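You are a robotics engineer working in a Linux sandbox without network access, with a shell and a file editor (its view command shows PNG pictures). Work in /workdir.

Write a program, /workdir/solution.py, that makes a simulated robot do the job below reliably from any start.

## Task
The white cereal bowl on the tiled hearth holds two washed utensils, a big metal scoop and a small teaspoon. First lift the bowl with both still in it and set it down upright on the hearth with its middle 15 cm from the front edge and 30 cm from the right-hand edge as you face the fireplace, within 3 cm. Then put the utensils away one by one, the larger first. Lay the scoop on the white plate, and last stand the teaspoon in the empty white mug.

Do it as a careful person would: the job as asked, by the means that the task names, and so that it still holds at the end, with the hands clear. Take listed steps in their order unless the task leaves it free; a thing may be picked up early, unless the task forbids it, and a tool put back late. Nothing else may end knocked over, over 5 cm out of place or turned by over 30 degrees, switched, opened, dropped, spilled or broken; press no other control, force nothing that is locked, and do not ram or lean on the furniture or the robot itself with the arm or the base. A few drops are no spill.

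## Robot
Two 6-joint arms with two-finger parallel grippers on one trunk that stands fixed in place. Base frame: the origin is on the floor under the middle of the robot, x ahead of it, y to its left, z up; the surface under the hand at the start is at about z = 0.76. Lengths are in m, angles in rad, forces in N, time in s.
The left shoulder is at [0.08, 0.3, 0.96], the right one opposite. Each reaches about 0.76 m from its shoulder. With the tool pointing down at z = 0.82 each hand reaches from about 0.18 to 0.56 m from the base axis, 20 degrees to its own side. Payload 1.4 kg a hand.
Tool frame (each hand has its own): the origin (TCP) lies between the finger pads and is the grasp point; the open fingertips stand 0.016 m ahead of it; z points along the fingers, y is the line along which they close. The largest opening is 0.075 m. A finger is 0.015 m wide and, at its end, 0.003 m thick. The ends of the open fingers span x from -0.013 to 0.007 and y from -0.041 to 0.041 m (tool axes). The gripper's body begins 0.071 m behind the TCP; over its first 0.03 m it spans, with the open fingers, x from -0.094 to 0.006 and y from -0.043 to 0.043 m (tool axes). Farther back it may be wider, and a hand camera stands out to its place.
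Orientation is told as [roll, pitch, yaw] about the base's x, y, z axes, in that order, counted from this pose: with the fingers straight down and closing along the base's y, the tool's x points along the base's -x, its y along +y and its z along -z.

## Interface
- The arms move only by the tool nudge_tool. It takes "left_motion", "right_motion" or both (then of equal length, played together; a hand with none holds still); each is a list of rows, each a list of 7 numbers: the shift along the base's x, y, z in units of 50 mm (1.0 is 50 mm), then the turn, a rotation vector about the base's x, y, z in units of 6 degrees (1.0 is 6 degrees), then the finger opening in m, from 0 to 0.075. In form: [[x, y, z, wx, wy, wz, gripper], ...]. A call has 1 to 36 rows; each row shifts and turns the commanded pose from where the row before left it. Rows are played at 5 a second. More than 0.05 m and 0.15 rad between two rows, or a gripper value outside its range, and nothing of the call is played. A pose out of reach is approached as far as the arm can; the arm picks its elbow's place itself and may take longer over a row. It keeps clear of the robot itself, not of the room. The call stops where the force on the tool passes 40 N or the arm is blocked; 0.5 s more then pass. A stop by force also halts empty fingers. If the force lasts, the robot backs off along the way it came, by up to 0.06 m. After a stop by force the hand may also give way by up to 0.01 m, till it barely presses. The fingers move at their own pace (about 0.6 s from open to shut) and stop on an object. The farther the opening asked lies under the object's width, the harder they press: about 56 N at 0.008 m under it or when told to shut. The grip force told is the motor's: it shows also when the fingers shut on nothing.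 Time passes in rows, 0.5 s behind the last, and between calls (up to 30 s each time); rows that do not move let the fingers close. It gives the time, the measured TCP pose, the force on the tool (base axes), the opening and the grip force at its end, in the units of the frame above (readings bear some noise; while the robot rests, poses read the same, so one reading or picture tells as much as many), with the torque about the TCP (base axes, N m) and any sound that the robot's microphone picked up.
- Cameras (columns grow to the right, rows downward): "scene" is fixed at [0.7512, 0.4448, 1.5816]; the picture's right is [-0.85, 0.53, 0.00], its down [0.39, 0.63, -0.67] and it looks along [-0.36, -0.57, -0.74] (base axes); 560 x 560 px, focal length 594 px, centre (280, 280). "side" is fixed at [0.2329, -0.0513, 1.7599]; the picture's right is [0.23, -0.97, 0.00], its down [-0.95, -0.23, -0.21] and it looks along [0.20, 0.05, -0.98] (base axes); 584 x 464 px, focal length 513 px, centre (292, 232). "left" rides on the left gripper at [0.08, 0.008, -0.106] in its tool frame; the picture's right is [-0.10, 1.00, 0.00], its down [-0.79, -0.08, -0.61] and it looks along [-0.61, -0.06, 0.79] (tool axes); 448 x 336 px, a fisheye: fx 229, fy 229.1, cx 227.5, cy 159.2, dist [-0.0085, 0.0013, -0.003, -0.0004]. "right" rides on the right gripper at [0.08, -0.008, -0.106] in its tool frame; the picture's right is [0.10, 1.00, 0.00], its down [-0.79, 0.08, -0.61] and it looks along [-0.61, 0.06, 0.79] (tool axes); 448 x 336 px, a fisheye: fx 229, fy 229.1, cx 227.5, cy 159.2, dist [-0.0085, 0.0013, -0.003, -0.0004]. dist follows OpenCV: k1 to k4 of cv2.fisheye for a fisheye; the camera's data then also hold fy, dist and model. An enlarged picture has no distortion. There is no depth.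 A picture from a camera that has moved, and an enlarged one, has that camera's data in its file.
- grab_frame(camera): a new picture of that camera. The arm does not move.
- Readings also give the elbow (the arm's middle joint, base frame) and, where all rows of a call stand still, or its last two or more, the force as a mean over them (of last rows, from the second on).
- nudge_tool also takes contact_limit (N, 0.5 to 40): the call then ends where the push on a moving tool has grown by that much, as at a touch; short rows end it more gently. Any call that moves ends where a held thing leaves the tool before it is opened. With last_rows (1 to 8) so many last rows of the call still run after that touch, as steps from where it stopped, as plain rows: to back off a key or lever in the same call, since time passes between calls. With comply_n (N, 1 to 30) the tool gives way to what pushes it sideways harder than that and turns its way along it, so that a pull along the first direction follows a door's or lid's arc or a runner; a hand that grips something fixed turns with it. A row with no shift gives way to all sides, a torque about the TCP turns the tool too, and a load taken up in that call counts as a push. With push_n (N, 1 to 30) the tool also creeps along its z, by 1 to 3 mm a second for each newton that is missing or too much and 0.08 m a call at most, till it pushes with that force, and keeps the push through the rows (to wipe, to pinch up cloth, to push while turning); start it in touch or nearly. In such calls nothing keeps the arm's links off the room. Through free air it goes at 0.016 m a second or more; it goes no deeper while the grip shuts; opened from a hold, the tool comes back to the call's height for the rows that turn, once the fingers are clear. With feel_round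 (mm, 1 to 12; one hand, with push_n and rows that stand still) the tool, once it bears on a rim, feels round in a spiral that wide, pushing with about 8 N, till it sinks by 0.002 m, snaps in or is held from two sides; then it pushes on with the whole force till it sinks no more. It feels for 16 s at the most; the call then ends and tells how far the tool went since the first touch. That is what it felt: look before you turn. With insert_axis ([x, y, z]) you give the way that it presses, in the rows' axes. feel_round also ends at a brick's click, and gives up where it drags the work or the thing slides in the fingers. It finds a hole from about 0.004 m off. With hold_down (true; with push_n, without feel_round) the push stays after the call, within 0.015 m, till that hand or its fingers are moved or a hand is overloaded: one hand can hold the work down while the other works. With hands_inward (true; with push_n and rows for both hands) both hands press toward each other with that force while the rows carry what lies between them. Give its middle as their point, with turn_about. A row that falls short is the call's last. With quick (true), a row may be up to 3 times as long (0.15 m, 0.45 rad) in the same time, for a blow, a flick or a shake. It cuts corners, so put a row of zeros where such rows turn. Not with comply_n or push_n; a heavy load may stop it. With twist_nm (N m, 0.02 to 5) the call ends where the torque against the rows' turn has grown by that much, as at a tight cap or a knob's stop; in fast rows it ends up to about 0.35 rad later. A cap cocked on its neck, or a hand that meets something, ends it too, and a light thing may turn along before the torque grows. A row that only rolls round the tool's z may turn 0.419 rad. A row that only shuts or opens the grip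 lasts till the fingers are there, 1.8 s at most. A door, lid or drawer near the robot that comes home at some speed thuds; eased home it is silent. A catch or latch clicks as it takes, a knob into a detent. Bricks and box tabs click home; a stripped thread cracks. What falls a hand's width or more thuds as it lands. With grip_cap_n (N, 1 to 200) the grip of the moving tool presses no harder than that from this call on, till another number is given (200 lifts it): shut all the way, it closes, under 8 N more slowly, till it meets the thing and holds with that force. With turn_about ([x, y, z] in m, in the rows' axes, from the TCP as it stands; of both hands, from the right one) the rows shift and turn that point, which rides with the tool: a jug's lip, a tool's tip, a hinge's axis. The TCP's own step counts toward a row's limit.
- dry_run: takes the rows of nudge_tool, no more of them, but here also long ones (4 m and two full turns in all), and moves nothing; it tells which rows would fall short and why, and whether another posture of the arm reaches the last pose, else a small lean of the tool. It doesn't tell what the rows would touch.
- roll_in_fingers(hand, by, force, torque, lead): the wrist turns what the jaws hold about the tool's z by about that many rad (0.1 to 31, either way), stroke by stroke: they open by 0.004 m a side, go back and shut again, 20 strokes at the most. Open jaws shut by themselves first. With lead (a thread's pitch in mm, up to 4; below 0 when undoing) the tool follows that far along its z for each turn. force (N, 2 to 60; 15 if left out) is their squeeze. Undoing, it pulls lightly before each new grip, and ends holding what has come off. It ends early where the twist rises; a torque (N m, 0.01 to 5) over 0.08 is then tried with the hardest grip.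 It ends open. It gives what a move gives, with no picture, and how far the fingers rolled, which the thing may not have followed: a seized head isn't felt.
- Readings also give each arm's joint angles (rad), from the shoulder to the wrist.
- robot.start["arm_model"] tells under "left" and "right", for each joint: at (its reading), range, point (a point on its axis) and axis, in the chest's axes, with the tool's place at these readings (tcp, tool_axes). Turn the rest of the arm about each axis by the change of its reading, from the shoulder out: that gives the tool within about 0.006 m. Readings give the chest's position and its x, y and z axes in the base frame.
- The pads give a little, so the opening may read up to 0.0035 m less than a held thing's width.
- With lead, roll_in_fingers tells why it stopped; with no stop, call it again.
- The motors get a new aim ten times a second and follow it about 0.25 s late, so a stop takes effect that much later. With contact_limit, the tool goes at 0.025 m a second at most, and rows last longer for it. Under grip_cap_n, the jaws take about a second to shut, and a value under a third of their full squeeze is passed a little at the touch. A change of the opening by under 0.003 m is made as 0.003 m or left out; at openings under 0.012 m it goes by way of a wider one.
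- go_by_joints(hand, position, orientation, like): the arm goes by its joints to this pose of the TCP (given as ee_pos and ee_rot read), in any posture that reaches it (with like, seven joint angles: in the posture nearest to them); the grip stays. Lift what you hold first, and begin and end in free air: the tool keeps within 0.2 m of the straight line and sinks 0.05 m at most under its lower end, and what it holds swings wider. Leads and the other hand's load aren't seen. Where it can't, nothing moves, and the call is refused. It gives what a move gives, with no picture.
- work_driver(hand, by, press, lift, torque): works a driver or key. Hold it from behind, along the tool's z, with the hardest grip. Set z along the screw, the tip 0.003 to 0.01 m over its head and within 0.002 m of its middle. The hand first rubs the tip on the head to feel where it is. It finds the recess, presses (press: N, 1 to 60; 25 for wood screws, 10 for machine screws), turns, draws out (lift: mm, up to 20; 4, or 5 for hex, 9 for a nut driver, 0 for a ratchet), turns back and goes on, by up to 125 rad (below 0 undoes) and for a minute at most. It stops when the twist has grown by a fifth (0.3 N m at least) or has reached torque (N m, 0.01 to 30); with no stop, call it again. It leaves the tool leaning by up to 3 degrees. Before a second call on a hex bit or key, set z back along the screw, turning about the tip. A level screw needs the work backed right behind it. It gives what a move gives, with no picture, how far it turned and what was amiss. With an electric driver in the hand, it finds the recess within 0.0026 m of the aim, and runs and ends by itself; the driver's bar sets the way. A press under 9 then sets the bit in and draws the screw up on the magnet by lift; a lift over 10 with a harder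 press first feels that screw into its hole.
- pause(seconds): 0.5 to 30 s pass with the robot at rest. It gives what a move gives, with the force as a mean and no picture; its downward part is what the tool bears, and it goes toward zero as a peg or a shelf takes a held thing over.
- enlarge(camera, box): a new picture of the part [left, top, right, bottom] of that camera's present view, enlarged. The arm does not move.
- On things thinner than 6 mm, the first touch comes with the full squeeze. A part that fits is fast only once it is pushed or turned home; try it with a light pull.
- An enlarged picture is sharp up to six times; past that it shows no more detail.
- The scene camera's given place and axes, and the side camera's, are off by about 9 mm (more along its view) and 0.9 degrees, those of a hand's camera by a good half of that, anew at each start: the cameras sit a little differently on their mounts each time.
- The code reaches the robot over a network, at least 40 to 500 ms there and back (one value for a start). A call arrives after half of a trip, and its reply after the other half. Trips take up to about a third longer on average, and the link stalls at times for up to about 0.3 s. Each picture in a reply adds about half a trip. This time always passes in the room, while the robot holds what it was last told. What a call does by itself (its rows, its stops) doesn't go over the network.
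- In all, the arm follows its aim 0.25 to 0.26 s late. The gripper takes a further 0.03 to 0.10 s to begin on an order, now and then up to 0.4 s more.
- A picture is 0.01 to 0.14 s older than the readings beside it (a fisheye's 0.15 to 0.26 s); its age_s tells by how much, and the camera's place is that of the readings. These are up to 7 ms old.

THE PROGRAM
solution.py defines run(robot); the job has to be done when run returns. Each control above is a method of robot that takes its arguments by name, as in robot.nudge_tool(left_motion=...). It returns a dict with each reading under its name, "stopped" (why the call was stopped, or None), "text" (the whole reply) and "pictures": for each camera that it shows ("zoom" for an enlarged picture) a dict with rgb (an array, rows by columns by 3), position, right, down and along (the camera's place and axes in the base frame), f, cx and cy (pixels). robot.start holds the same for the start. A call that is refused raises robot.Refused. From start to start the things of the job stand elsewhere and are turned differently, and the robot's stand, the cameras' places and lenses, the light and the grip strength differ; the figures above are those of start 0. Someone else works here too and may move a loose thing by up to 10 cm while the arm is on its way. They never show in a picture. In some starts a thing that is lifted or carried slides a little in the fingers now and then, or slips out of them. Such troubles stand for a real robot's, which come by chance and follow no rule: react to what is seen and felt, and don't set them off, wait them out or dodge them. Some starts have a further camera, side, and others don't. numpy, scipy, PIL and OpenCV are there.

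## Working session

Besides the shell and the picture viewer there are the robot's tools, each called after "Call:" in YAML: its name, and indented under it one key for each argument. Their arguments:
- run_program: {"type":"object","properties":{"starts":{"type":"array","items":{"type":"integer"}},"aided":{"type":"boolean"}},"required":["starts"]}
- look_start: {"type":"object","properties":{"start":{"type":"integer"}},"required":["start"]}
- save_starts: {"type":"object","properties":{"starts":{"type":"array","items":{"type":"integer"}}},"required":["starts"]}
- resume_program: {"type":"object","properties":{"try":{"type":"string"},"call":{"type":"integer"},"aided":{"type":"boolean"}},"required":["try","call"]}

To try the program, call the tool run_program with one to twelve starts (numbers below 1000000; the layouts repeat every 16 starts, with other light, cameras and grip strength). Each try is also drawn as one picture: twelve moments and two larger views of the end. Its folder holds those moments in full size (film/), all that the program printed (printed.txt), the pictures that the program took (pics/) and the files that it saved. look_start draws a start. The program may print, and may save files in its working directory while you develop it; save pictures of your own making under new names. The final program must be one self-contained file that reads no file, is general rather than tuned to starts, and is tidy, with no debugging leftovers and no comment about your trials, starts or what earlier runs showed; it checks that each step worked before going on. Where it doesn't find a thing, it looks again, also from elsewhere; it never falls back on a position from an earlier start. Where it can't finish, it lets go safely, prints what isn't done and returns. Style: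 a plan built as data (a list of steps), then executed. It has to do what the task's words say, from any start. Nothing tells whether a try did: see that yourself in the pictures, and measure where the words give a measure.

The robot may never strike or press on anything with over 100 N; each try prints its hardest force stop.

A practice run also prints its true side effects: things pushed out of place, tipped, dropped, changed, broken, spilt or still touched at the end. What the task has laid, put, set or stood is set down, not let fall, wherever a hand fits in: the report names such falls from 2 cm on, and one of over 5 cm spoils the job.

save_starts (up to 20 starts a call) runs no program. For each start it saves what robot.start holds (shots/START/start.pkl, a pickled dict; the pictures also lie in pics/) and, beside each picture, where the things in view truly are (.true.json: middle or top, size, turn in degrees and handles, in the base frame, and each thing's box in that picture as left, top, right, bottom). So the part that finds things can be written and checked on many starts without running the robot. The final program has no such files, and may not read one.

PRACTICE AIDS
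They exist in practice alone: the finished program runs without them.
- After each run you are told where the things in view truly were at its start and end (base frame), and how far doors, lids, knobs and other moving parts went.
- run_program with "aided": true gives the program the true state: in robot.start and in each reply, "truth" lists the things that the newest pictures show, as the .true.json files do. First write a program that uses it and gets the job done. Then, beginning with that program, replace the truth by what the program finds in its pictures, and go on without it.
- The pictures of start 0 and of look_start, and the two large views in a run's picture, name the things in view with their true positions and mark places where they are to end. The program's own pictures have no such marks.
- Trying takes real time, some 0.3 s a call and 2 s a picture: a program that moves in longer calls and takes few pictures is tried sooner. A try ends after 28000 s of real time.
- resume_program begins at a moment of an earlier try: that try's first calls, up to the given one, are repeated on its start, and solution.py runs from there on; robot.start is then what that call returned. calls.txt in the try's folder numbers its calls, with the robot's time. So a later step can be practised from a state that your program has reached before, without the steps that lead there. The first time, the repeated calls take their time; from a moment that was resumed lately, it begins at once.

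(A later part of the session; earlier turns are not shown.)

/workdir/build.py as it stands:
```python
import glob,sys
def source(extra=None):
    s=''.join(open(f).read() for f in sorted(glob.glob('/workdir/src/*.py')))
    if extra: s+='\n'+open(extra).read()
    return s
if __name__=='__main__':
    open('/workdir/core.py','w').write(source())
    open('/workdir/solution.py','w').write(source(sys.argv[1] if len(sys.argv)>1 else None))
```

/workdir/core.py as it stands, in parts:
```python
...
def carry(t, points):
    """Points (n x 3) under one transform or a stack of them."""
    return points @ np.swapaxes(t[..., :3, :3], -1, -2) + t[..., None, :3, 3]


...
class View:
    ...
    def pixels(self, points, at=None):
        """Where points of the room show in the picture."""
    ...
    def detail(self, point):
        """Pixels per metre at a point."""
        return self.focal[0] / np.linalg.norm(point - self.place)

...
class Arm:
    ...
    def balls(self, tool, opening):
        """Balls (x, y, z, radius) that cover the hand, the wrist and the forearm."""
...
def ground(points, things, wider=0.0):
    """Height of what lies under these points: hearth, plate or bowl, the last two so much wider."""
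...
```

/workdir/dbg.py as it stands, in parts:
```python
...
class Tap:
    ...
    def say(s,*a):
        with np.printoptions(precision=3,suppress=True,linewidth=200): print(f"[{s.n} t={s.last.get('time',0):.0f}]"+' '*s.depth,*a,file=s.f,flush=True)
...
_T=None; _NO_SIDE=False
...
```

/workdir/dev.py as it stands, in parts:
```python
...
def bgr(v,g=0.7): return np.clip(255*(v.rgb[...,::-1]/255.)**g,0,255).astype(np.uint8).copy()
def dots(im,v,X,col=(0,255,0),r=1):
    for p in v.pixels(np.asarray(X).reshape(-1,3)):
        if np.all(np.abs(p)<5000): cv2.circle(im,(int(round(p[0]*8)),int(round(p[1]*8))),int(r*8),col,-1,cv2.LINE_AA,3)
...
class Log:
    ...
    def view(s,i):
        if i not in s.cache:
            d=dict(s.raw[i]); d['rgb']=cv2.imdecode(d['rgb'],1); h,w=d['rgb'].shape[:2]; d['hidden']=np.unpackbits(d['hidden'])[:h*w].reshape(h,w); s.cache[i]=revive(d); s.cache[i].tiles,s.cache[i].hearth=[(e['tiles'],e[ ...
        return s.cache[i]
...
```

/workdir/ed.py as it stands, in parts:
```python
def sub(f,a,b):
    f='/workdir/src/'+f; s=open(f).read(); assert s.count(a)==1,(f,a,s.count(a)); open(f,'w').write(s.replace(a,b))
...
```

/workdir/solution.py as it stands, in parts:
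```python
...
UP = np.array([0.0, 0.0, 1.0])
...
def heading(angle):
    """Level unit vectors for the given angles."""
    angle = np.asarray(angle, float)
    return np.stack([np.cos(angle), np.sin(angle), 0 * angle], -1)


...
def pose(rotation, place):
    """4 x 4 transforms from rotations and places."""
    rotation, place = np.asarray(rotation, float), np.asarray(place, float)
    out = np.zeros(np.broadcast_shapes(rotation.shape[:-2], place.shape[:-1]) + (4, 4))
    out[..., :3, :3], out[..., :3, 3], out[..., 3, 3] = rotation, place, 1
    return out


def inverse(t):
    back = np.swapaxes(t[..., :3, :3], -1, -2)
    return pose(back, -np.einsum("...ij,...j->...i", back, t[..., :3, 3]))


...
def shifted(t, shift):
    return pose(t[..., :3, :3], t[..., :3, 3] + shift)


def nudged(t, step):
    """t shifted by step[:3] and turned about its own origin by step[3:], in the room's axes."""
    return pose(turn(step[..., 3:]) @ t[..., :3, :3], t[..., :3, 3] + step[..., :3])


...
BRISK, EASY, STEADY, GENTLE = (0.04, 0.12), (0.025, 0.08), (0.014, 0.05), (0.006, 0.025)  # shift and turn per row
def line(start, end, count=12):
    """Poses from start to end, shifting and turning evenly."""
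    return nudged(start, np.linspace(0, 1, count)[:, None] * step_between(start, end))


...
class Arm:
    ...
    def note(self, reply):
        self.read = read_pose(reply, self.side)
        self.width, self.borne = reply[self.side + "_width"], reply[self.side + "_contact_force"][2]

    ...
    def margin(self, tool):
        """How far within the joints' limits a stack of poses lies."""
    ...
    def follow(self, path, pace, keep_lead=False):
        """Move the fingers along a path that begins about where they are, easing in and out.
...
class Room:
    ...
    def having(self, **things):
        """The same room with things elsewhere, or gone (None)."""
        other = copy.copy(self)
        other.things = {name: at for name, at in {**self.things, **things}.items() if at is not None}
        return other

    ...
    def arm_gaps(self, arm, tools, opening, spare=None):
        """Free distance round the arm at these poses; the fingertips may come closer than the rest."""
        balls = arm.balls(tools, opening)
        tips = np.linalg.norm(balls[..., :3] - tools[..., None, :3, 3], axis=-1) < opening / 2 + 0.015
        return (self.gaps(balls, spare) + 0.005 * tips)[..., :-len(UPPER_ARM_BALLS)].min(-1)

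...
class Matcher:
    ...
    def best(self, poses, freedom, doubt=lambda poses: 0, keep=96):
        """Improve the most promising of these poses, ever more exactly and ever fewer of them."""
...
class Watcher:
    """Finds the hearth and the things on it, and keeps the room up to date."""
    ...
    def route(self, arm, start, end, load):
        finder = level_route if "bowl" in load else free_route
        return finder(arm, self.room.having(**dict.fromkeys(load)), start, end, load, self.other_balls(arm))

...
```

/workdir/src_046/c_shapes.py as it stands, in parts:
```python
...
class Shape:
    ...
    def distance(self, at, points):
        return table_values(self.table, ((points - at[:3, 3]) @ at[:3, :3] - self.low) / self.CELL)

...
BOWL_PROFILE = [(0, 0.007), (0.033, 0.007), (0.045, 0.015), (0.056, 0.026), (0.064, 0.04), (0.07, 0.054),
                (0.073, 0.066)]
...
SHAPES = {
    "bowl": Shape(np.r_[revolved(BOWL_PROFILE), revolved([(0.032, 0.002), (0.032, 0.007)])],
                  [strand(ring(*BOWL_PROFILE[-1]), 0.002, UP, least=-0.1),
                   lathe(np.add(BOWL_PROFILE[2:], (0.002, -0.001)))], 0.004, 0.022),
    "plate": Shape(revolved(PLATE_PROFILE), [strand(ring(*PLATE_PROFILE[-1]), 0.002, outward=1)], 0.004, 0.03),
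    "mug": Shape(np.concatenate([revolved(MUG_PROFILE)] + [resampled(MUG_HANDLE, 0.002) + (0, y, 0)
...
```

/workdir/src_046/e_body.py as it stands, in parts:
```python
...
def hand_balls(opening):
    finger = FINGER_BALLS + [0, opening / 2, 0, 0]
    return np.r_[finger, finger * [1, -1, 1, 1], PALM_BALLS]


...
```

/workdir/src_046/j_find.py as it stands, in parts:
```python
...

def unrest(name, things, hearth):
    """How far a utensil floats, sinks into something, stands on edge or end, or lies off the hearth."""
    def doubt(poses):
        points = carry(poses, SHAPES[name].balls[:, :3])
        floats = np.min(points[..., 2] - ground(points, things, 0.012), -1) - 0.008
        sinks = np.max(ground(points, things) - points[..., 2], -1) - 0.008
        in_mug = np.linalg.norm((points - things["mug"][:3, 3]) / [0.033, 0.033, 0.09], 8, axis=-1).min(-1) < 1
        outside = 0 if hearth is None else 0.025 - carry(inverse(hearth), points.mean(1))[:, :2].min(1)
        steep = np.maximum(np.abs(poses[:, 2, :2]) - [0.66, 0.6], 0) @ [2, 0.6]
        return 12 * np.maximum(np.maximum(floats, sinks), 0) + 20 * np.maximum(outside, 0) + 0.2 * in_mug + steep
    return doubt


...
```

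View /tmp/m6.png

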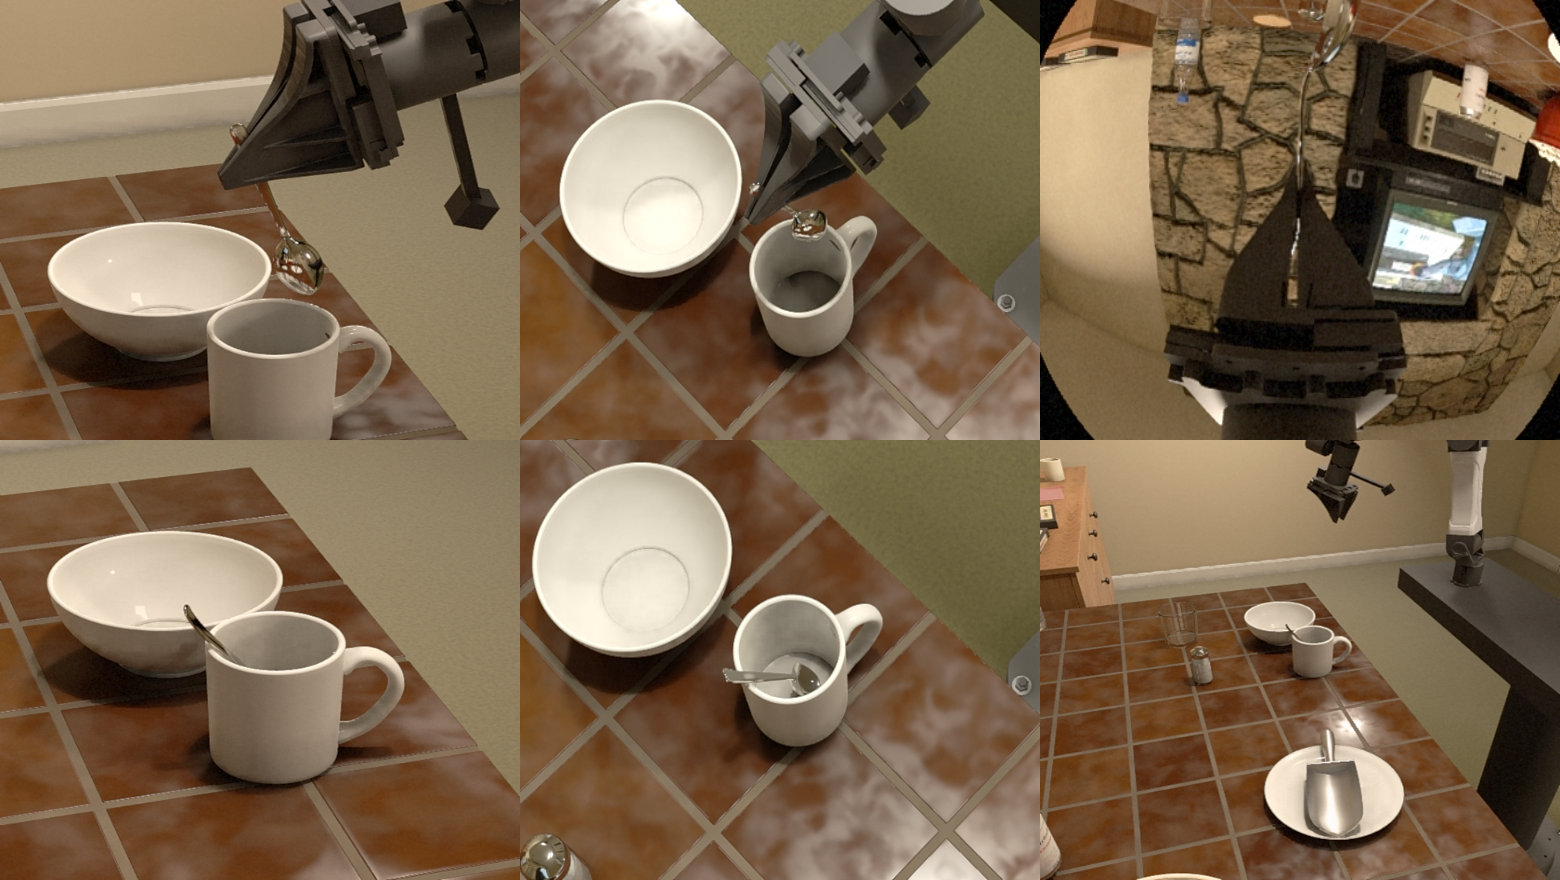

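```bash
cd /workdir; cat src/e_body.py; grep -n "mug" src/c_shapes.py; cat > t_v6b.py <<'E'
from dev import *; from core import *
L=Log('049_start6'); np.set_printoptions(precision=4,suppress=True,linewidth=200)
mug=L.log[145]['at']; H=hand_balls(0.03)
for x in L.log:
    if x['tag']=='play' and 122<=x['n']<=127:
        P=carry(x['tool'],H[:,:3]); g=SHAPES['mug'].distance(mug,P)-H[:,3]; k=np.argsort(g)[:3]; print(x['n'],[(g[i].round(4),H[i]) for i in k])
t=[x for x in L.log if x['tag']=='play' and x['n']==122][0]['tool']
ims=[]
for i in (62,63):
    v=L.view(i); im=bgr(v); P=carry(t,H[:,:3])
    e=[x for x in L.log if x['tag']=='play' and x['n']==115][0]; P=carry(e['tool'],H[:,:3])
    for p,r in zip(P,H[:,3]):
        px=v.pixels(p); cv2.circle(im,tuple(int(a) for a in px),int(r*v.detail(p)),(0,255,0),1)
    dots(im,v,carry(mug,SHAPES['mug'].surface[::7]),(0,0,255),0.6)
    ims.append(cv2.resize(im,(800,int(800*im.shape[0]/im.shape[1])))[:630])
cv2.imwrite('/tmp/m6.png',np.hstack([i[:min(j.shape[0] for j in ims)] for i in ims]))
E
python t_v6b.py
```

```text
# Balls (x, y, z, radius) that cover the hand, in the tool frame; a finger's y counts from its pad.
FINGER_BALLS = np.array(
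    [(0, 0.002, 0.011, 0.0045), (-0.002, 0.003, 0.001, 0.006), (-0.002, 0.006, -0.013, 0.007),
     (-0.015, 0.006, -0.015, 0.007), (-0.003, 0.010, -0.030, 0.010), (-0.022, 0.010, -0.030, 0.009),
     (-0.004, 0.014, -0.046, 0.011), (-0.024, 0.014, -0.045, 0.011), (-0.042, 0.014, -0.044, 0.011)]
    + [(x, 0.016, z, 0.012) for x in (-0.005, -0.025, -0.045, -0.064, -0.083) for z in (-0.062, -0.082)])
PALM_BALLS = np.array(
    [(x, y, -0.086, 0.016) for x in (-0.009, -0.033, -0.056, -0.079) for y in (-0.028, 0, 0.028)]
    + [(-0.044, 0, -0.122, 0.033), (-0.044, 0, -0.166, 0.04), (-0.088, 0, -0.112, 0.021),
       (0.09, 0, -0.119, 0.026), (0.055, 0, -0.122, 0.014), (0.03, 0, -0.124, 0.012),
       (0.005, 0, -0.126, 0.012)])

# Balls on the arm: the share of each of the six joints' points in the ball's middle, and its radius.
UPPER_ARM_BALLS = [(0, 1 - k, k, 0, 0, 0, 0.045) for k in np.linspace(0, 0.8, 5)]
LIMB_BALLS = np.array(
    [(0, 0, 0, 0.5, 0.5, 0, 0.04), (0, 0, 0, 0, 1, 0, 0.056), (0, 0, 0, 0, 0, 1, 0.04)]
    + [(0, 0, 1 - k, k, 0, 0, 0.045) for k in np.linspace(0, 1, 6)] + UPPER_ARM_BALLS)


def hand_balls(opening):
    finger = FINGER_BALLS + [0, opening / 2, 0, 0]
    return np.r_[finger, finger * [1, -1, 1, 1], PALM_BALLS]


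# A finger's outline as its hand's camera sees it: up the outer side, over the tip, down the pad.
FINGER_OUTLINE = [(0.005, 0.016, -0.030), (0.005, 0.013, -0.023), (0.005, 0.0102, -0.017),
                  (0.005, 0.0077, -0.0105), (0.005, 0.0057, 0.002), (0.005, 0.0035, 0.0135),
                  (0.005, 0.0025, 0.0156), (0.005, 0.0005, 0.0156), (-0.0045, 0, 0.0152), (-0.011, 0, 0.009),
                  (-0.018, 0, 0.002), (-0.0215, 0, -0.0035)]


def finger_shift(views, mount, opening):
    """Where the fingers really are in the tool frame, from pictures taken with the hand wide open."""
    line = resampled(FINGER_OUTLINE, 0.0012) + [0, opening / 2, 0]
    lines = [line, line * [1, -1, 1]]
    points = np.concatenate(lines)
    tangents = np.concatenate([unit(np.gradient(part, axis=0)) for part in lines])
    lens = copy.copy(views[0])
    lens.pose = mount

    def scorer(blur):
        slopes = [view.slopes(blur) for view in views]

        def score(steps):
            pixels, normals = lens.outline(carry(nudged(np.eye(4), steps), points), tangents)
            found = np.array([lookup(table, pixels) for table in slopes])
            across = found[..., :2] * normals[..., :1] + found[..., 2:] * normals[..., 1:]
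            return np.tanh(np.linalg.norm(across * [2, 3], axis=-1)).mean((0, 2)) - 20 * np.sum(steps[:, 3:] ** 2, 1)
        return score

    shifts = combinations(*[np.arange(-0.02, 0.021, 0.002)] * 3, 0, 0, 0)
    step = shifts[np.concatenate([*map(scorer(2), np.array_split(shifts, 10))]).argmax()]
    for blur, spread in ((1.4, 0.0015), (0.7, 0.0005)):
        step, _ = climb(scorer(blur), step, [spread] * 3 + [0.004] * 3)
    return nudged(np.eye(4), step)

155:    "mug": Shape(np.concatenate([revolved(MUG_PROFILE)] + [resampled(MUG_HANDLE, 0.002) + (0, y, 0)
122 [(np.float64(0.0467), array([ 0.09 ,  0.   , -0.119,  0.026])), (np.float64(0.0834), array([ 0.055,  0.   , -0.122,  0.014])), (np.float64(0.96), array([-0.044,  0.   , -0.166,  0.04 ]))]
123 [(np.float64(0.0157), array([ 0.09 ,  0.   , -0.119,  0.026])), (np.float64(0.0253), array([0.    , 0.017 , 0.011 , 0.0045])), (np.float64(0.027), array([ 0.    , -0.017 ,  0.011 ,  0.0045]))]
124 [(np.float64(0.0048), array([0.    , 0.017 , 0.011 , 0.0045])), (np.float64(0.0052), array([ 0.    , -0.017 ,  0.011 ,  0.0045])), (np.float64(0.009), array([-0.002, -0.018,  0.001,  0.006]))]
125 [(np.float64(0.0045), array([0.    , 0.017 , 0.011 , 0.0045])), (np.float64(0.005), array([ 0.    , -0.017 ,  0.011 ,  0.0045])), (np.float64(0.009), array([-0.002, -0.018,  0.001,  0.006]))]
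127 [(np.float64(0.0505), array([-0.002,  0.021, -0.013,  0.007])), (np.float64(0.0509), array([0.    , 0.017 , 0.011 , 0.0045])), (np.float64(0.051), array([ 0.    , -0.017 ,  0.011 ,  0.0045]))]
```

View /tmp/m6.png

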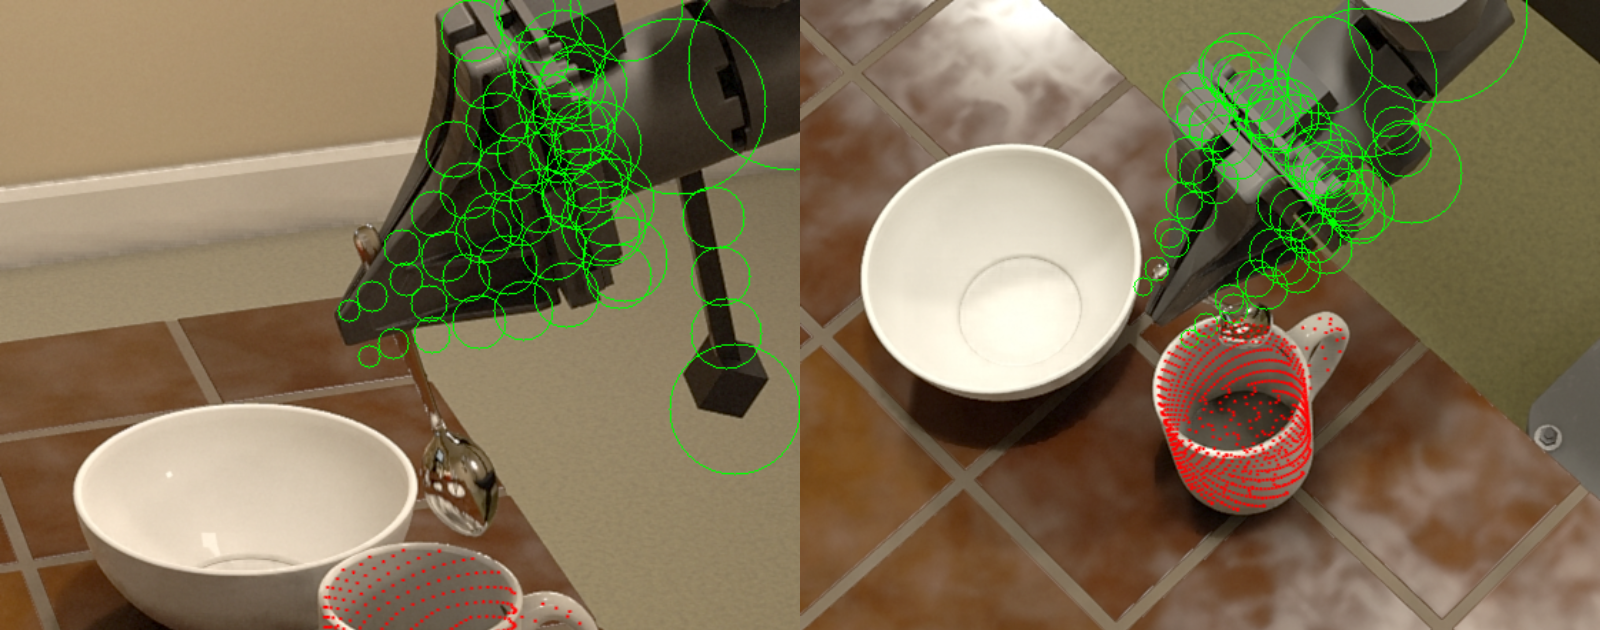

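```bash
cd /workdir; cat dbg.py > exp_spill.py; cat >> exp_spill.py <<'E'
_travel0=Watcher.travel
_spilt=[]
def _travel(self,arm,tool):
    if 'bowl' in arm.load and not _spilt:
        _spilt.append(1); b=self.room.things['bowl'][:3,3]; start=arm.tool
        if np.hypot(b[0]-0.61,b[1]-0.013)<0.04:
            arm.follow(line(start,shifted(start,0.04*UP)),GENTLE); rows={arm.side+'_motion':[[0.0]*7]}
            for cap in range(34,8,-2):
                arm.note(_T.nudge_tool(grip_cap_n=cap,**rows)); _T.say('cap',cap,arm.width)
                if arm.width>0.017 or arm.width<0.002: break
            arm.note(_T.nudge_tool(grip_cap_n=200,**rows)); _T.say('uncapped',arm.width)
            path,cost=self.route(arm,start,tool,arm.load); k=int(np.argmax(path[:,2,3]>path[:,2,3].max()-0.005))
            arm.follow(np.r_[[arm.tool],path[k:]],STEADY); return
        up=shifted(start,0.06*UP); mid=pose(np.eye(3),arm.load['bowl'][:3,3]); best=None
        for a in np.arange(0,6.28,0.3):
            path=np.array([nudged(up@mid,np.r_[0,0,0,heading(a)*t])@inverse(mid) for t in np.linspace(0,1.15,12)])
            ok=np.cumprod((arm.margin(path)>0.05)&(self.room.having(bowl=None,scoop=None,spoon=None).arm_gaps(arm,path,0.01)>0.01)).sum()
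            key=ok+0.5*np.cross(heading(a),UP)[1]
            if best is None or key>best[0]: best=key,path[:ok]
        _T.say('tip',len(best[1])); arm.follow(line(start,up),GENTLE); arm.follow(best[1],STEADY); arm.follow(best[1][::-1],STEADY); arm.follow(line(up,start),GENTLE)
    return _travel0(self,arm,tool)
Watcher.travel=_travel
MOST_TROUBLES_IN_A_ROW=3
E
python build.py exp_spill.py; python -c "import ast;ast.parse(open('/workdir/solution.py').read())"
```

```text
(no output)
```

Call:
run_program:
  starts: [205,17,200]
  aided: true

```text
start 205: the program ran to its end; ended at 804 s after 290 calls; force stops 0; side effects: none; picture: runs/050_start205/film.png
truly, at the start (base frame, m): cereal bowl middle [0.61, 0.013, 0.794], turned -90.0 degrees; hearth front strip top [0.395, 0.35, 0.76], turned -90.0 degrees; popcorn scoop middle [0.635, 0.01, 0.841], turned -77.0 degrees; side plate middle [0.402, 0.298, 0.77], turned -169.0 degrees; teaspoon middle [0.61, 0.012, 0.824], turned -90.0 degrees; mug middle [0.38, -0.065, 0.807], turned -135.0 degrees; tumbler middle [0.61, -0.35, 0.806], turned -90.0 degrees; salt shaker middle [0.59, -0.127, 0.804], turned -90.0 degrees; popcorn bowl middle [0.715, 0.487, 0.825], turned -90.0 degrees
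truly, at the end (base frame, m): cereal bowl middle [0.397, -0.296, 0.794], turned -10.0 degrees; hearth front strip top [0.395, 0.35, 0.76], turned -90.0 degrees; popcorn scoop middle [0.376, 0.313, 0.789], turned 176.0 degrees; side plate middle [0.402, 0.298, 0.77], turned -169.0 degrees; teaspoon middle [0.369, -0.041, 0.835], turned -46.0 degrees; mug middle [0.38, -0.065, 0.807], turned -133.0 degrees; tumbler middle [0.61, -0.35, 0.806], turned -90.0 degrees
truly, parts that move: orange can ring pull turns from 0 (shut) to 100 (open) degrees: -0 at the start, -0 to -0 on the way, -0 at the end; recorder pause button slides from 0 (shut) to 2 (open) mm: -0 at the start, -0 to -0 on the way, -0 at the end; recorder record button slides from 0 (shut) to 2 (open) mm: -0 at the start, -0 to -0 on the way, -0 at the end; cassette slot flap turns from 0 (shut) to 90 (open) degrees: -0 at the start, -0 to -0 on the way, -0 at the end; selector sixth input button slides from 0 (shut) to 3 (open) mm: -0 at the start, -0 to -0 on the way, -0 at the end; recorder stop button slides from 0 (shut) to 2 (open) mm: -0 at the start, -0 to -0 on the way, -0 at the end; recorder fast forward button slides from 0 (shut) to 2 (open) mm: -0 at the start, -0 to -0 on the way, -0 at the end
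Trouble: the bowl is out of the fingers.
Trouble: the scoop is no longer where it was.
All done.

start 17: the program ran to its end; ended at 1136 s after 271 calls; force stops 0; side effects: none; picture: runs/050_start17/film.png
truly, at the start (base frame, m): cereal bowl middle [0.66, 0.088, 0.794], turned -90.0 degrees; hearth front strip top [0.445, 0.4, 0.76], turned -90.0 degrees; popcorn scoop middle [0.683, 0.085, 0.841], turned -79.0 degrees; side plate middle [0.448, 0.282, 0.77], turned 81.0 degrees; teaspoon middle [0.66, 0.087, 0.824], turned -90.0 degrees; mug middle [0.399, 0.035, 0.807], turned 134.0 degrees; tumbler middle [0.66, -0.3, 0.806], turned -90.0 degrees; salt shaker middle [0.64, -0.052, 0.804], turned -90.0 degrees; popcorn bowl middle [0.765, 0.537, 0.825], turned -90.0 degrees
truly, at the end (base frame, m): cereal bowl middle [0.451, -0.254, 0.794], turned -108.0 degrees; hearth front strip top [0.445, 0.4, 0.76], turned -90.0 degrees; popcorn scoop middle [0.43, 0.279, 0.791], turned -137.0 degrees; side plate middle [0.448, 0.282, 0.77], turned 81.0 degrees; teaspoon middle [0.389, -0.227, 0.768], turned -103.0 degrees; mug middle [0.399, 0.035, 0.807], turned 134.0 degrees
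truly, parts that move: orange can ring pull turns from 0 (shut) to 100 (open) degrees: -0 at the start, -0 to -0 on the way, -0 at the end
Trouble: the teaspoon is not to be seen.
Trouble: the teaspoon is not to be seen.
Trouble: the teaspoon is not to be seen.
Not seen to be done: lay the scoop on the plate; stand the teaspoon in the mug.

start 200: the program ran to its end; ended at 123 s after 40 calls; force stops 0; side effects: snack bowl is still touched; picture: runs/050_start200/film.png
truly, at the start (base frame, m): cereal bowl middle [0.709, 0.03, 0.794], turned -90.0 degrees; hearth front strip top [0.395, 0.45, 0.76], turned -90.0 degrees; popcorn scoop middle [0.734, 0.026, 0.841], turned -77.0 degrees; side plate middle [0.46, 0.301, 0.77], turned 161.0 degrees; teaspoon middle [0.709, 0.029, 0.824], turned -90.0 degrees; mug middle [0.335, 0.068, 0.807], turned 127.0 degrees; tumbler middle [0.61, -0.25, 0.806], turned -90.0 degrees; salt shaker middle [0.689, -0.11, 0.804], turned -90.0 degrees; popcorn bowl middle [0.715, 0.587, 0.825], turned -90.0 degrees
truly, at the end (base frame, m): cereal bowl middle [0.713, 0.028, 0.87], turned -94.0 degrees; hearth front strip top [0.395, 0.45, 0.76], turned -90.0 degrees; popcorn scoop middle [0.733, 0.002, 0.915], turned -78.0 degrees; side plate middle [0.46, 0.301, 0.77], turned 161.0 degrees; teaspoon middle [0.71, 0.024, 0.9], turned -95.0 degrees; mug middle [0.335, 0.068, 0.807], turned 127.0 degrees; salt shaker middle [0.689, -0.11, 0.804], turned -90.0 degrees; tumbler middle [0.61, -0.25, 0.806], turned -90.0 degrees; coaster middle [0.955, -0.19, 0.763], turned -90.0 degrees; orange can ring pull middle [0.864, 0.331, 0.888], turned to -0.0 degrees (shut 0.0, open 100.0); orange drink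 can middle [0.861, 0.332, 0.825], turned -108.0 degrees
truly, parts that move: orange can ring pull turns from 0 (shut) to 100 (open) degrees: -0 at the start, -0 to -0 on the way, -0 at the end; cassette slot flap turns from 0 (shut) to 90 (open) degrees: -0 at the start, -0 to -0 on the way, -0 at the end; sound switch slides from 0 (shut) to 7 (open) mm: 0 at the start, 0 to 0 on the way, 0 at the end; repeat switch slides from 0 (shut) to 7 (open) mm: 0 at the start, 0 to 0 on the way, 0 at the end; recorder pause button slides from 0 (shut) to 2 (open) mm: -0 at the start, -0 to -0 on the way, -0 at the end; recorder counter reset button slides from 0 (shut) to 2 (open) mm: -0 at the start, -0 to -0 on the way, -0 at the end; recorder stop button slides from 0 (shut) to 2 (open) mm: -0 at the start, -0 to -0 on the way, -0 at the end; key lock switch slides from 0 (shut) to 7 (open) mm: 0 at the start, 0 to 0 on the way, 0 at the end
g
    self.travel(arm, above)
    ~~~~~~~~~~~^^^^^^^^^^^^
  File "solution.py", line 2488, in _travel
    _T.say('tip',len(best[1])); arm.follow(line(start,up),GENTLE); arm.follow(best[1],STEADY); arm.follow(best[1][::-1],STEADY); arm.follow(line(up,start),GENTLE)
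                                                                   ~~~~~~~~~~^^^^^^^^^^^^^^^^
  File "solution.py", line 827, in follow
    rows = paced(np.r_[[self.aim], nudged(reads, lead - self.sag(reads))], pace)
  File "solution.py", line 688, in paced
    return nudged(aims[whole], steps[whole] * (stops - whole)[:, None])
                               ~~~~~^^^^^^^
IndexError: index -1 is out of bounds for axis 0 with size 0
```

```bash
cd /workdir; python build.py; grep "cap\|tip \|TROUBLE\|> run_errand\|> search\|END\|STOP\|lag \[" runs/050_start205/log.txt | cut -c1-130 | head -50; echo; sed -n '/tip /,$p' runs/050_start17/log.txt | grep "tip \|TROUBLE\|> run_errand\|> search\|END\|STOP\|lag \[\|spoon\|> peer" | cut -c1-165 | head -60
```

```text
[27 t=88] > run_errand bowl
[37 t=132]   play 23 tool [ 0.549 -0.013  0.844] F [ 6.6  3.3 -3.8] w0.0120 lag [0.036 0.116]
[43 t=141]   play 12 tool [ 0.549 -0.012  0.868] F [ 0.  -0.3 -8.3] w0.0120 lag [0.057 0.154]
[44 t=142]   cap 34 0.012
[45 t=143]   cap 32 0.012
[46 t=144]   cap 30 0.012
[47 t=144]   cap 28 0.012
[48 t=145]   cap 26 0.0124
[49 t=146]   cap 24 0.0124
[50 t=147]   cap 22 0.0124
[51 t=148]   cap 20 0.0124
[52 t=149]   cap 18 0.0124
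[53 t=150]   cap 16 0.0128
[54 t=151]   cap 14 0.0132
[55 t=152]   cap 12 0.014
[56 t=154]   cap 10 0.0212
[57 t=155]   uncapped 0.022
[58 t=162]   STOP stopped in row 26 (right hand): the held thing left the tool; the commanded pose is now the measured one
[59 t=163]   play 26 tool [ 0.484 -0.183  0.895] F [-0.6 -0.1  0.1] w0.0000 lag [0. 0.]
[59 t=163]   ! TROUBLE in look_round the bowl is out of the fingers
[59 t=163]  ! TROUBLE in bring the bowl is out of the fingers
[62 t=171] ! TROUBLE in run_errand the bowl is out of the fingers
[69 t=187]  > search scoop []
[81 t=259] > run_errand scoop
[125 t=393] > run_errand scoop
[129 t=406]  ! TROUBLE in take the scoop is no longer where it was
[132 t=422] ! TROUBLE in run_errand the scoop is no longer where it was
[141 t=432] > run_errand scoop
[179 t=531] > run_errand bowl
[191 t=577]   play 19 tool [ 0.506 -0.175  0.836] F [-7.6 -2.2 -3.7] w0.0112 lag [0.017 0.064]
[197 t=586]   play 19 tool [ 0.429 -0.35   0.835] F [ 1.6  0.2 -6. ] w0.0112 lag [0.019 0.055]
[203 t=593]    play 4 tool [ 0.428 -0.353  0.836] F [-4.1  2.8 -5.2] w0.0112 lag [0.019 0.055]
[204 t=595]    play 6 tool [ 0.43  -0.352  0.833] F [ 0.8  0.2 -2.8] w0.0112 lag [0.012 0.064]
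[205 t=597]    play 7 tool [ 0.431 -0.352  0.813] F [ 0.1  0.  -2.4] w0.0112 lag [0.011 0.062]
[206 t=599]    play 6 tool [ 0.432 -0.353  0.81 ] F [ 1.3 -2.3 -0.5] w0.0112 lag [0.002 0.005]
[213 t=608] > run_errand scoop
[248 t=686] > run_errand spoon
[290 t=800] END pics 145 cpu 339.216385966 MB 439

[39 t=118]   tip 12
[40 t=128]   play 16 tool [0.599 0.119 0.889] F [ 7.7 -1.5 -7.5] w0.0118 lag [0.056 0.176]
[41 t=134]   play 28 tool [0.594 0.118 0.814] F [-2.9  0.4 -0.9] w0.0109 lag [0.054 0.192]
[42 t=141]   play 28 tool [0.603 0.117 0.906] F [-14.1   2.   -6.6] w0.0109 lag [0.039 0.137]
[43 t=144]   play 14 tool [0.605 0.118 0.853] F [ 1.3 -0.5 -2.1] w0.0109 lag [0.033 0.131]
[44 t=153]   play 36 tool [ 0.401 -0.202  0.854] F [-3.3  4.1 -3.7] w0.0109 lag [0.044 0.143]
[50 t=161]    play 9 tool [ 0.399 -0.204  0.838] F [-7.5  9.3 -3.8] w0.0109 lag [0.042 0.128]
[51 t=163]    play 7 tool [ 0.4   -0.205  0.822] F [-1.8  1.4 -2.5] w0.0109 lag [0.037 0.128]
[52 t=165]    play 4 tool [ 0.4   -0.204  0.816] F [  7.3 -11.2  -3.8] w0.0109 lag [0.036 0.125]
[53 t=168]    play 10 tool [ 0.399 -0.205  0.815] F [ 2.5 -3.3  0.6] w0.0109 lag [0.002 0.005]
[60 t=179]  #71 find_lying spoon v[29, 30] sc0.13 seen0.41 ag0.59 2nd0.05 (0.409 -0.241 0.813 hd35 dip33 up-0.82) ERR(18 10 -14) yaw173 4s
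[60 t=179] > run_errand scoop
[97 t=270]  #121 find_lying spoon v[48, 49] sc0.05 seen1.05 ag0.21 2nd0.06 (0.495 -0.219 0.807 hd-116 dip32 up-0.65) ERR(95 -7 39) yaw-13 4s
[97 t=270]  > search spoon []
[97 t=270]   > peer [ 0.457 -0.24   0.817] 0
[102 t=286]   #124 find_lying spoon v[50, 51, 52] sc0.08 seen2.12 ag0.20 2nd0.15 (0.430 -0.262 0.804 hd3 dip29 up-0.67) ERR(30 -50 36) yaw106 7s
[104 t=286]   #125 find_lying spoon v[50, 53, 54] sc0.22 seen1.71 ag0.36 2nd0.10 (0.391 -0.211 0.807 hd-110 dip-30 up-0.62) ERR(-8 1 39) yaw-8 23s
[104 t=286]   #126 find_in_mug spoon v[50, 53, 54] sc0.15 seen0.44 ag0.52 2nd0.00 (0.378 0.060 0.840 hd16 dip71 up-0.01) ERR(-21 272 72) yaw119 
[104 t=286]   > peer [ 0.391 -0.211  0.807]
[109 t=327]   #129 find_lying spoon v[55, 56, 57] sc0.24 seen2.15 ag0.44 2nd0.29 (0.397 -0.198 0.809 hd74 dip40 up0.05) ERR(-3 14 41) yaw177 5s
[109 t=327]   > peer [0.665 0.104 0.794] 1
[114 t=347]   #132 find_lying spoon v[58, 59, 60] sc0.00 seen0.00 ag0.00 2nd0.00 (0.458 -0.241 0.820 hd-102 dip-9 up-0.99) ERR(59 -29 52) yaw1 7s
[116 t=347]   #133 find_lying spoon v[58, 61, 62] sc0.03 seen0.04 ag0.71 2nd0.00 (0.478 0.293 0.787 hd-142 dip-5 up0.99) ERR(78 505 19) yaw-39 24s
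[116 t=347]   #134 find_in_mug spoon v[58, 61, 62] sc0.17 seen0.54 ag0.48 2nd0.01 (0.373 0.058 0.839 hd15 dip66 up-0.04) ERR(-26 270 71) yaw117 
[116 t=347]   > peer [0.373 0.058 0.839]
[121 t=393]   #137 find_lying spoon v[63, 64, 65] sc0.15 seen0.51 ag0.51 2nd0.00 (0.472 -0.221 0.827 hd-142 dip14 up-0.87) ERR(72 -9 59) yaw-39 6s
[121 t=393]   #138 find_in_mug spoon v[63, 64, 65] sc0.10 seen0.75 ag0.29 2nd0.08 (0.428 0.047 0.830 hd-19 dip70 up0.29) ERR(28 259 62) yaw83 
[121 t=393]   > peer [ 0.461 -0.239  0.76 ] 2
[126 t=412]   #141 find_lying spoon v[66, 67, 68] sc-0.01 seen1.74 ag0.16 2nd0.12 (0.491 -0.257 0.811 hd-168 dip37 up-0.59) ERR(92 -45 43) yaw-66 9s
[126 t=412]   > peer [0.417 0.036 0.76 ] 3
[131 t=437]   #144 find_lying spoon v[69, 70, 71] sc-0.12 seen1.36 ag0.13 2nd0.06 (0.387 0.075 0.758 hd11 dip-6 up0.93) ERR(-13 287 -10) yaw113 8s
[131 t=437]   #145 find_in_mug spoon v[69, 70, 71] sc0.09 seen0.77 ag0.28 2nd0.04 (0.432 0.026 0.832 hd-65 dip73 up0.26) ERR(32 238 64) yaw38 
[133 t=437]   #146 find_lying spoon v[69, 72, 73] sc0.00 seen1.39 ag0.29 2nd0.14 (0.405 -0.193 0.821 hd57 dip-6 up0.79) ERR(5 19 53) yaw159 26s
[133 t=437]   #147 find_in_mug spoon v[69, 72, 73] sc0.06 seen0.75 ag0.24 2nd0.08 (0.439 0.031 0.829 hd-120 dip61 up0.43) ERR(39 243 61) yaw-17 
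[133 t=437]   > peer [0.439 0.031 0.829]
[138 t=487]   #150 find_lying spoon v[74, 75, 76] sc0.00 seen0.00 ag0.00 2nd0.00 (0.462 -0.248 0.815 hd-96 dip-11 up-0.98) ERR(62 -36 47) yaw6 6s
[138 t=487]   #151 find_in_mug spoon v[74, 75, 76] sc0.10 seen0.77 ag0.28 2nd0.06 (0.431 0.039 0.832 hd72 dip69 up0.29) ERR(32 251 64) yaw175 
[138 t=487]   > peer [0.451 0.297 0.76 ] 4
[143 t=506]   #154 find_lying spoon v[77, 78, 79] sc0.10 seen0.47 ag0.41 2nd0.00 (0.490 0.302 0.775 hd41 dip1 up-0.99) ERR(91 514 7) yaw144 8s
[145 t=506]   #155 find_lying spoon v[77, 80, 81] sc-0.78 seen1.09 ag0.23 2nd0.00 (0.286 0.469 0.766 hd78 dip7 up-0.85) ERR(-114 681 -2) yaw-179 23s
[145 t=506]   #156 find_in_mug spoon v[77, 80, 81] sc0.09 seen0.76 ag0.28 2nd0.06 (0.389 0.063 0.832 hd5 dip78 up-0.06) ERR(-11 275 64) yaw107 
[145 t=506]   > peer [0.389 0.063 0.832]
[150 t=552]   #159 find_lying spoon v[82, 83, 84] sc-0.01 seen0.59 ag0.14 2nd0.00 (0.465 -0.248 0.832 hd-114 dip-5 up-0.92) ERR(66 -36 64) yaw-11 6s
[150 t=552]   #160 find_in_mug spoon v[82, 83, 84] sc0.09 seen0.83 ag0.27 2nd0.04 (0.428 0.046 0.832 hd-38 dip65 up0.32) ERR(29 258 64) yaw64 
[150 t=552]  ! TROUBLE in search the teaspoon is not to be seen
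[150 t=552] ! TROUBLE in take_stock the teaspoon is not to be seen
[156 t=552]  #170 find_lying spoon v[89, 90] sc0.06 seen1.05 ag0.23 2nd0.07 (0.496 -0.220 0.807 hd-114 dip31 up-0.62) ERR(96 -8 39) yaw-12 4s
[156 t=552]  > search spoon []
[156 t=552]   > peer [ 0.457 -0.24   0.817] 0
[161 t=577]   #173 find_lying spoon v[91, 92, 93] sc0.07 seen1.65 ag0.23 2nd0.12 (0.493 -0.250 0.816 hd-153 dip41 up-0.43) ERR(94 -38 48) yaw-50 7s
[163 t=577]   #174 find_lying spoon v[91, 94, 95] sc0.15 seen1.85 ag0.34 2nd0.20 (0.389 -0.227 0.823 hd75 dip-15 up0.67) ERR(-10 -15 55) yaw178 22s
[163 t=577]   #175 find_in_mug spoon v[91, 94, 95] sc0.09 seen0.59 ag0.30 2nd0.01 (0.428 0.033 0.840 hd-57 dip68 up0.29) ERR(29 245 71) yaw46 
[163 t=577]   > peer [ 0.389 -0.227  0.823]
[168 t=616]   #178 find_lying spoon v[96, 97, 98] sc0.24 seen1.86 ag0.47 2nd0.34 (0.398 -0.201 0.796 hd74 dip37 up-0.34) ERR(-1 11 28) yaw176 6s
[168 t=616]   > peer [0.665 0.104 0.794] 1
[173 t=636]   #181 find_lying spoon v[99, 100, 101] sc0.00 seen0.00 ag0.00 2nd0.00 (0.458 -0.241 0.820 hd-102 dip-9 up-0.99) ERR(59 -29 52) yaw1 8s
[175 t=636]   #182 find_lying spoon v[99, 102, 103] sc0.05 seen0.08 ag0.84 2nd0.00 (0.477 0.300 0.780 hd40 dip1 up0.96) ERR(78 512 12) yaw142 24s
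[175 t=636]   #183 find_in_mug spoon v[99, 102, 103] sc0.17 seen0.52 ag0.49 2nd0.01 (0.373 0.058 0.839 hd15 dip67 up-0.05) ERR(-26 270 71) yaw118 
[175 t=636]   > peer [0.373 0.058 0.839]
[180 t=683]   #186 find_lying spoon v[104, 105, 106] sc0.05 seen0.49 ag0.27 2nd0.00 (0.476 -0.186 0.840 hd-79 dip-20 up-0.72) ERR(76 26 72) yaw24 6s
```

View /workdir/runs/050_start17/film.png

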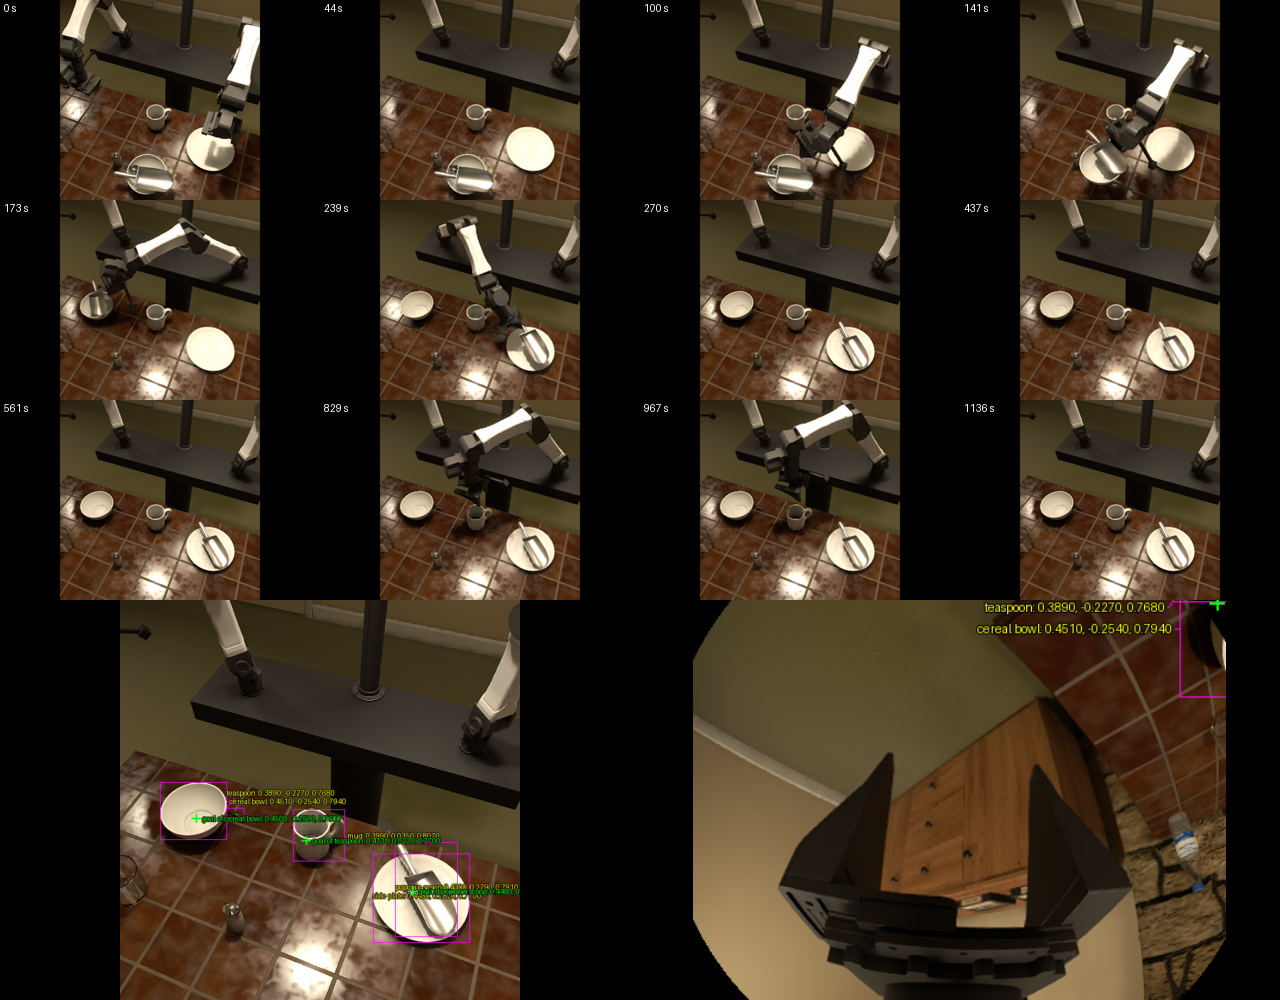

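```bash
cd /workdir; grep -n -A3 "^BOWL_PROFILE" src/*.py; python - <<'E'
from ed import *
sub('j_find.py','''def unrest(name, things, hearth):
    """How far a utensil floats, sinks into something, stands on edge or end, or lies off the hearth."""
    def doubt(poses):
        points = carry(poses, SHAPES[name].balls[:, :3])
        floats = np.min(points[..., 2] - ground(points, things, 0.012), -1) - 0.008
        sinks = np.max(ground(points, things) - points[..., 2], -1) - 0.008
''','''def beside_bowl(points, bowl):
    """Whether a utensil's points all lie low and outside the bowl's wall, be it under its overhang."""
    x, y, z = np.moveaxis(carry(inverse(bowl), points.reshape(-1, 3)).reshape(points.shape), -1, 0)
    radii, heights = np.array(BOWL_PROFILE[1:]).T
    return np.all((np.hypot(x, y) > np.interp(z, heights, radii)) & (z < heights[-1]), -1, keepdims=True)


def unrest(name, things, hearth):
    """How far a utensil floats, sinks into something, stands on edge or end, or lies off the hearth."""
    def doubt(poses):
        points = carry(poses, SHAPES[name].balls[:, :3])
        beside, bare = beside_bowl(points, things["bowl"]), ground(points, {"plate": things["plate"]})
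        floats = np.min(points[..., 2] - np.where(beside, bare, ground(points, things, 0.012)), -1) - 0.008
        sinks = np.max(np.where(beside, bare, ground(points, things)) - points[..., 2], -1) - 0.008
''')
E
grep -n "PROFILE =" -A2 src/c_shapes.py; grep -n "def carry" -A4 src/a_geom.py
```

```text
src/c_shapes.py:94:BOWL_PROFILE = [(0, 0.007), (0.033, 0.007), (0.045, 0.015), (0.056, 0.026), (0.064, 0.04), (0.07, 0.054),
src/c_shapes.py-95-                (0.073, 0.066)]
src/c_shapes.py-96-PLATE_PROFILE = [(0, 0.007), (0.064, 0.007), (0.08, 0.012), (0.098, 0.018)]
src/c_shapes.py-97-MUG_PROFILE = [(0, 0.006), (0.037, 0.006), (0.0375, 0.093)]
94:BOWL_PROFILE = [(0, 0.007), (0.033, 0.007), (0.045, 0.015), (0.056, 0.026), (0.064, 0.04), (0.07, 0.054),
95-                (0.073, 0.066)]
96:PLATE_PROFILE = [(0, 0.007), (0.064, 0.007), (0.08, 0.012), (0.098, 0.018)]
97:MUG_PROFILE = [(0, 0.006), (0.037, 0.006), (0.0375, 0.093)]
98:GLASS_PROFILE = [(0, 0.002), (0.034, 0.002), (0.039, 0.091)]
99:SHAKER_PROFILE = [(0, 0.002), (0.019, 0.002), (0.016, 0.055), (0.014, 0.08), (0, 0.086)]
100-MUG_HANDLE = [(0.038, 0, 0.078), (0.058, 0, 0.081), (0.071, 0, 0.067), (0.071, 0, 0.046), (0.057, 0, 0.029),
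101-              (0.038, 0, 0.024)]
59:def carry(t, points):
60-    """Points (n x 3) under one transform or a stack of them."""
61-    return points @ np.swapaxes(t[..., :3, :3], -1, -2) + t[..., None, :3, 3]
62-
63-
```

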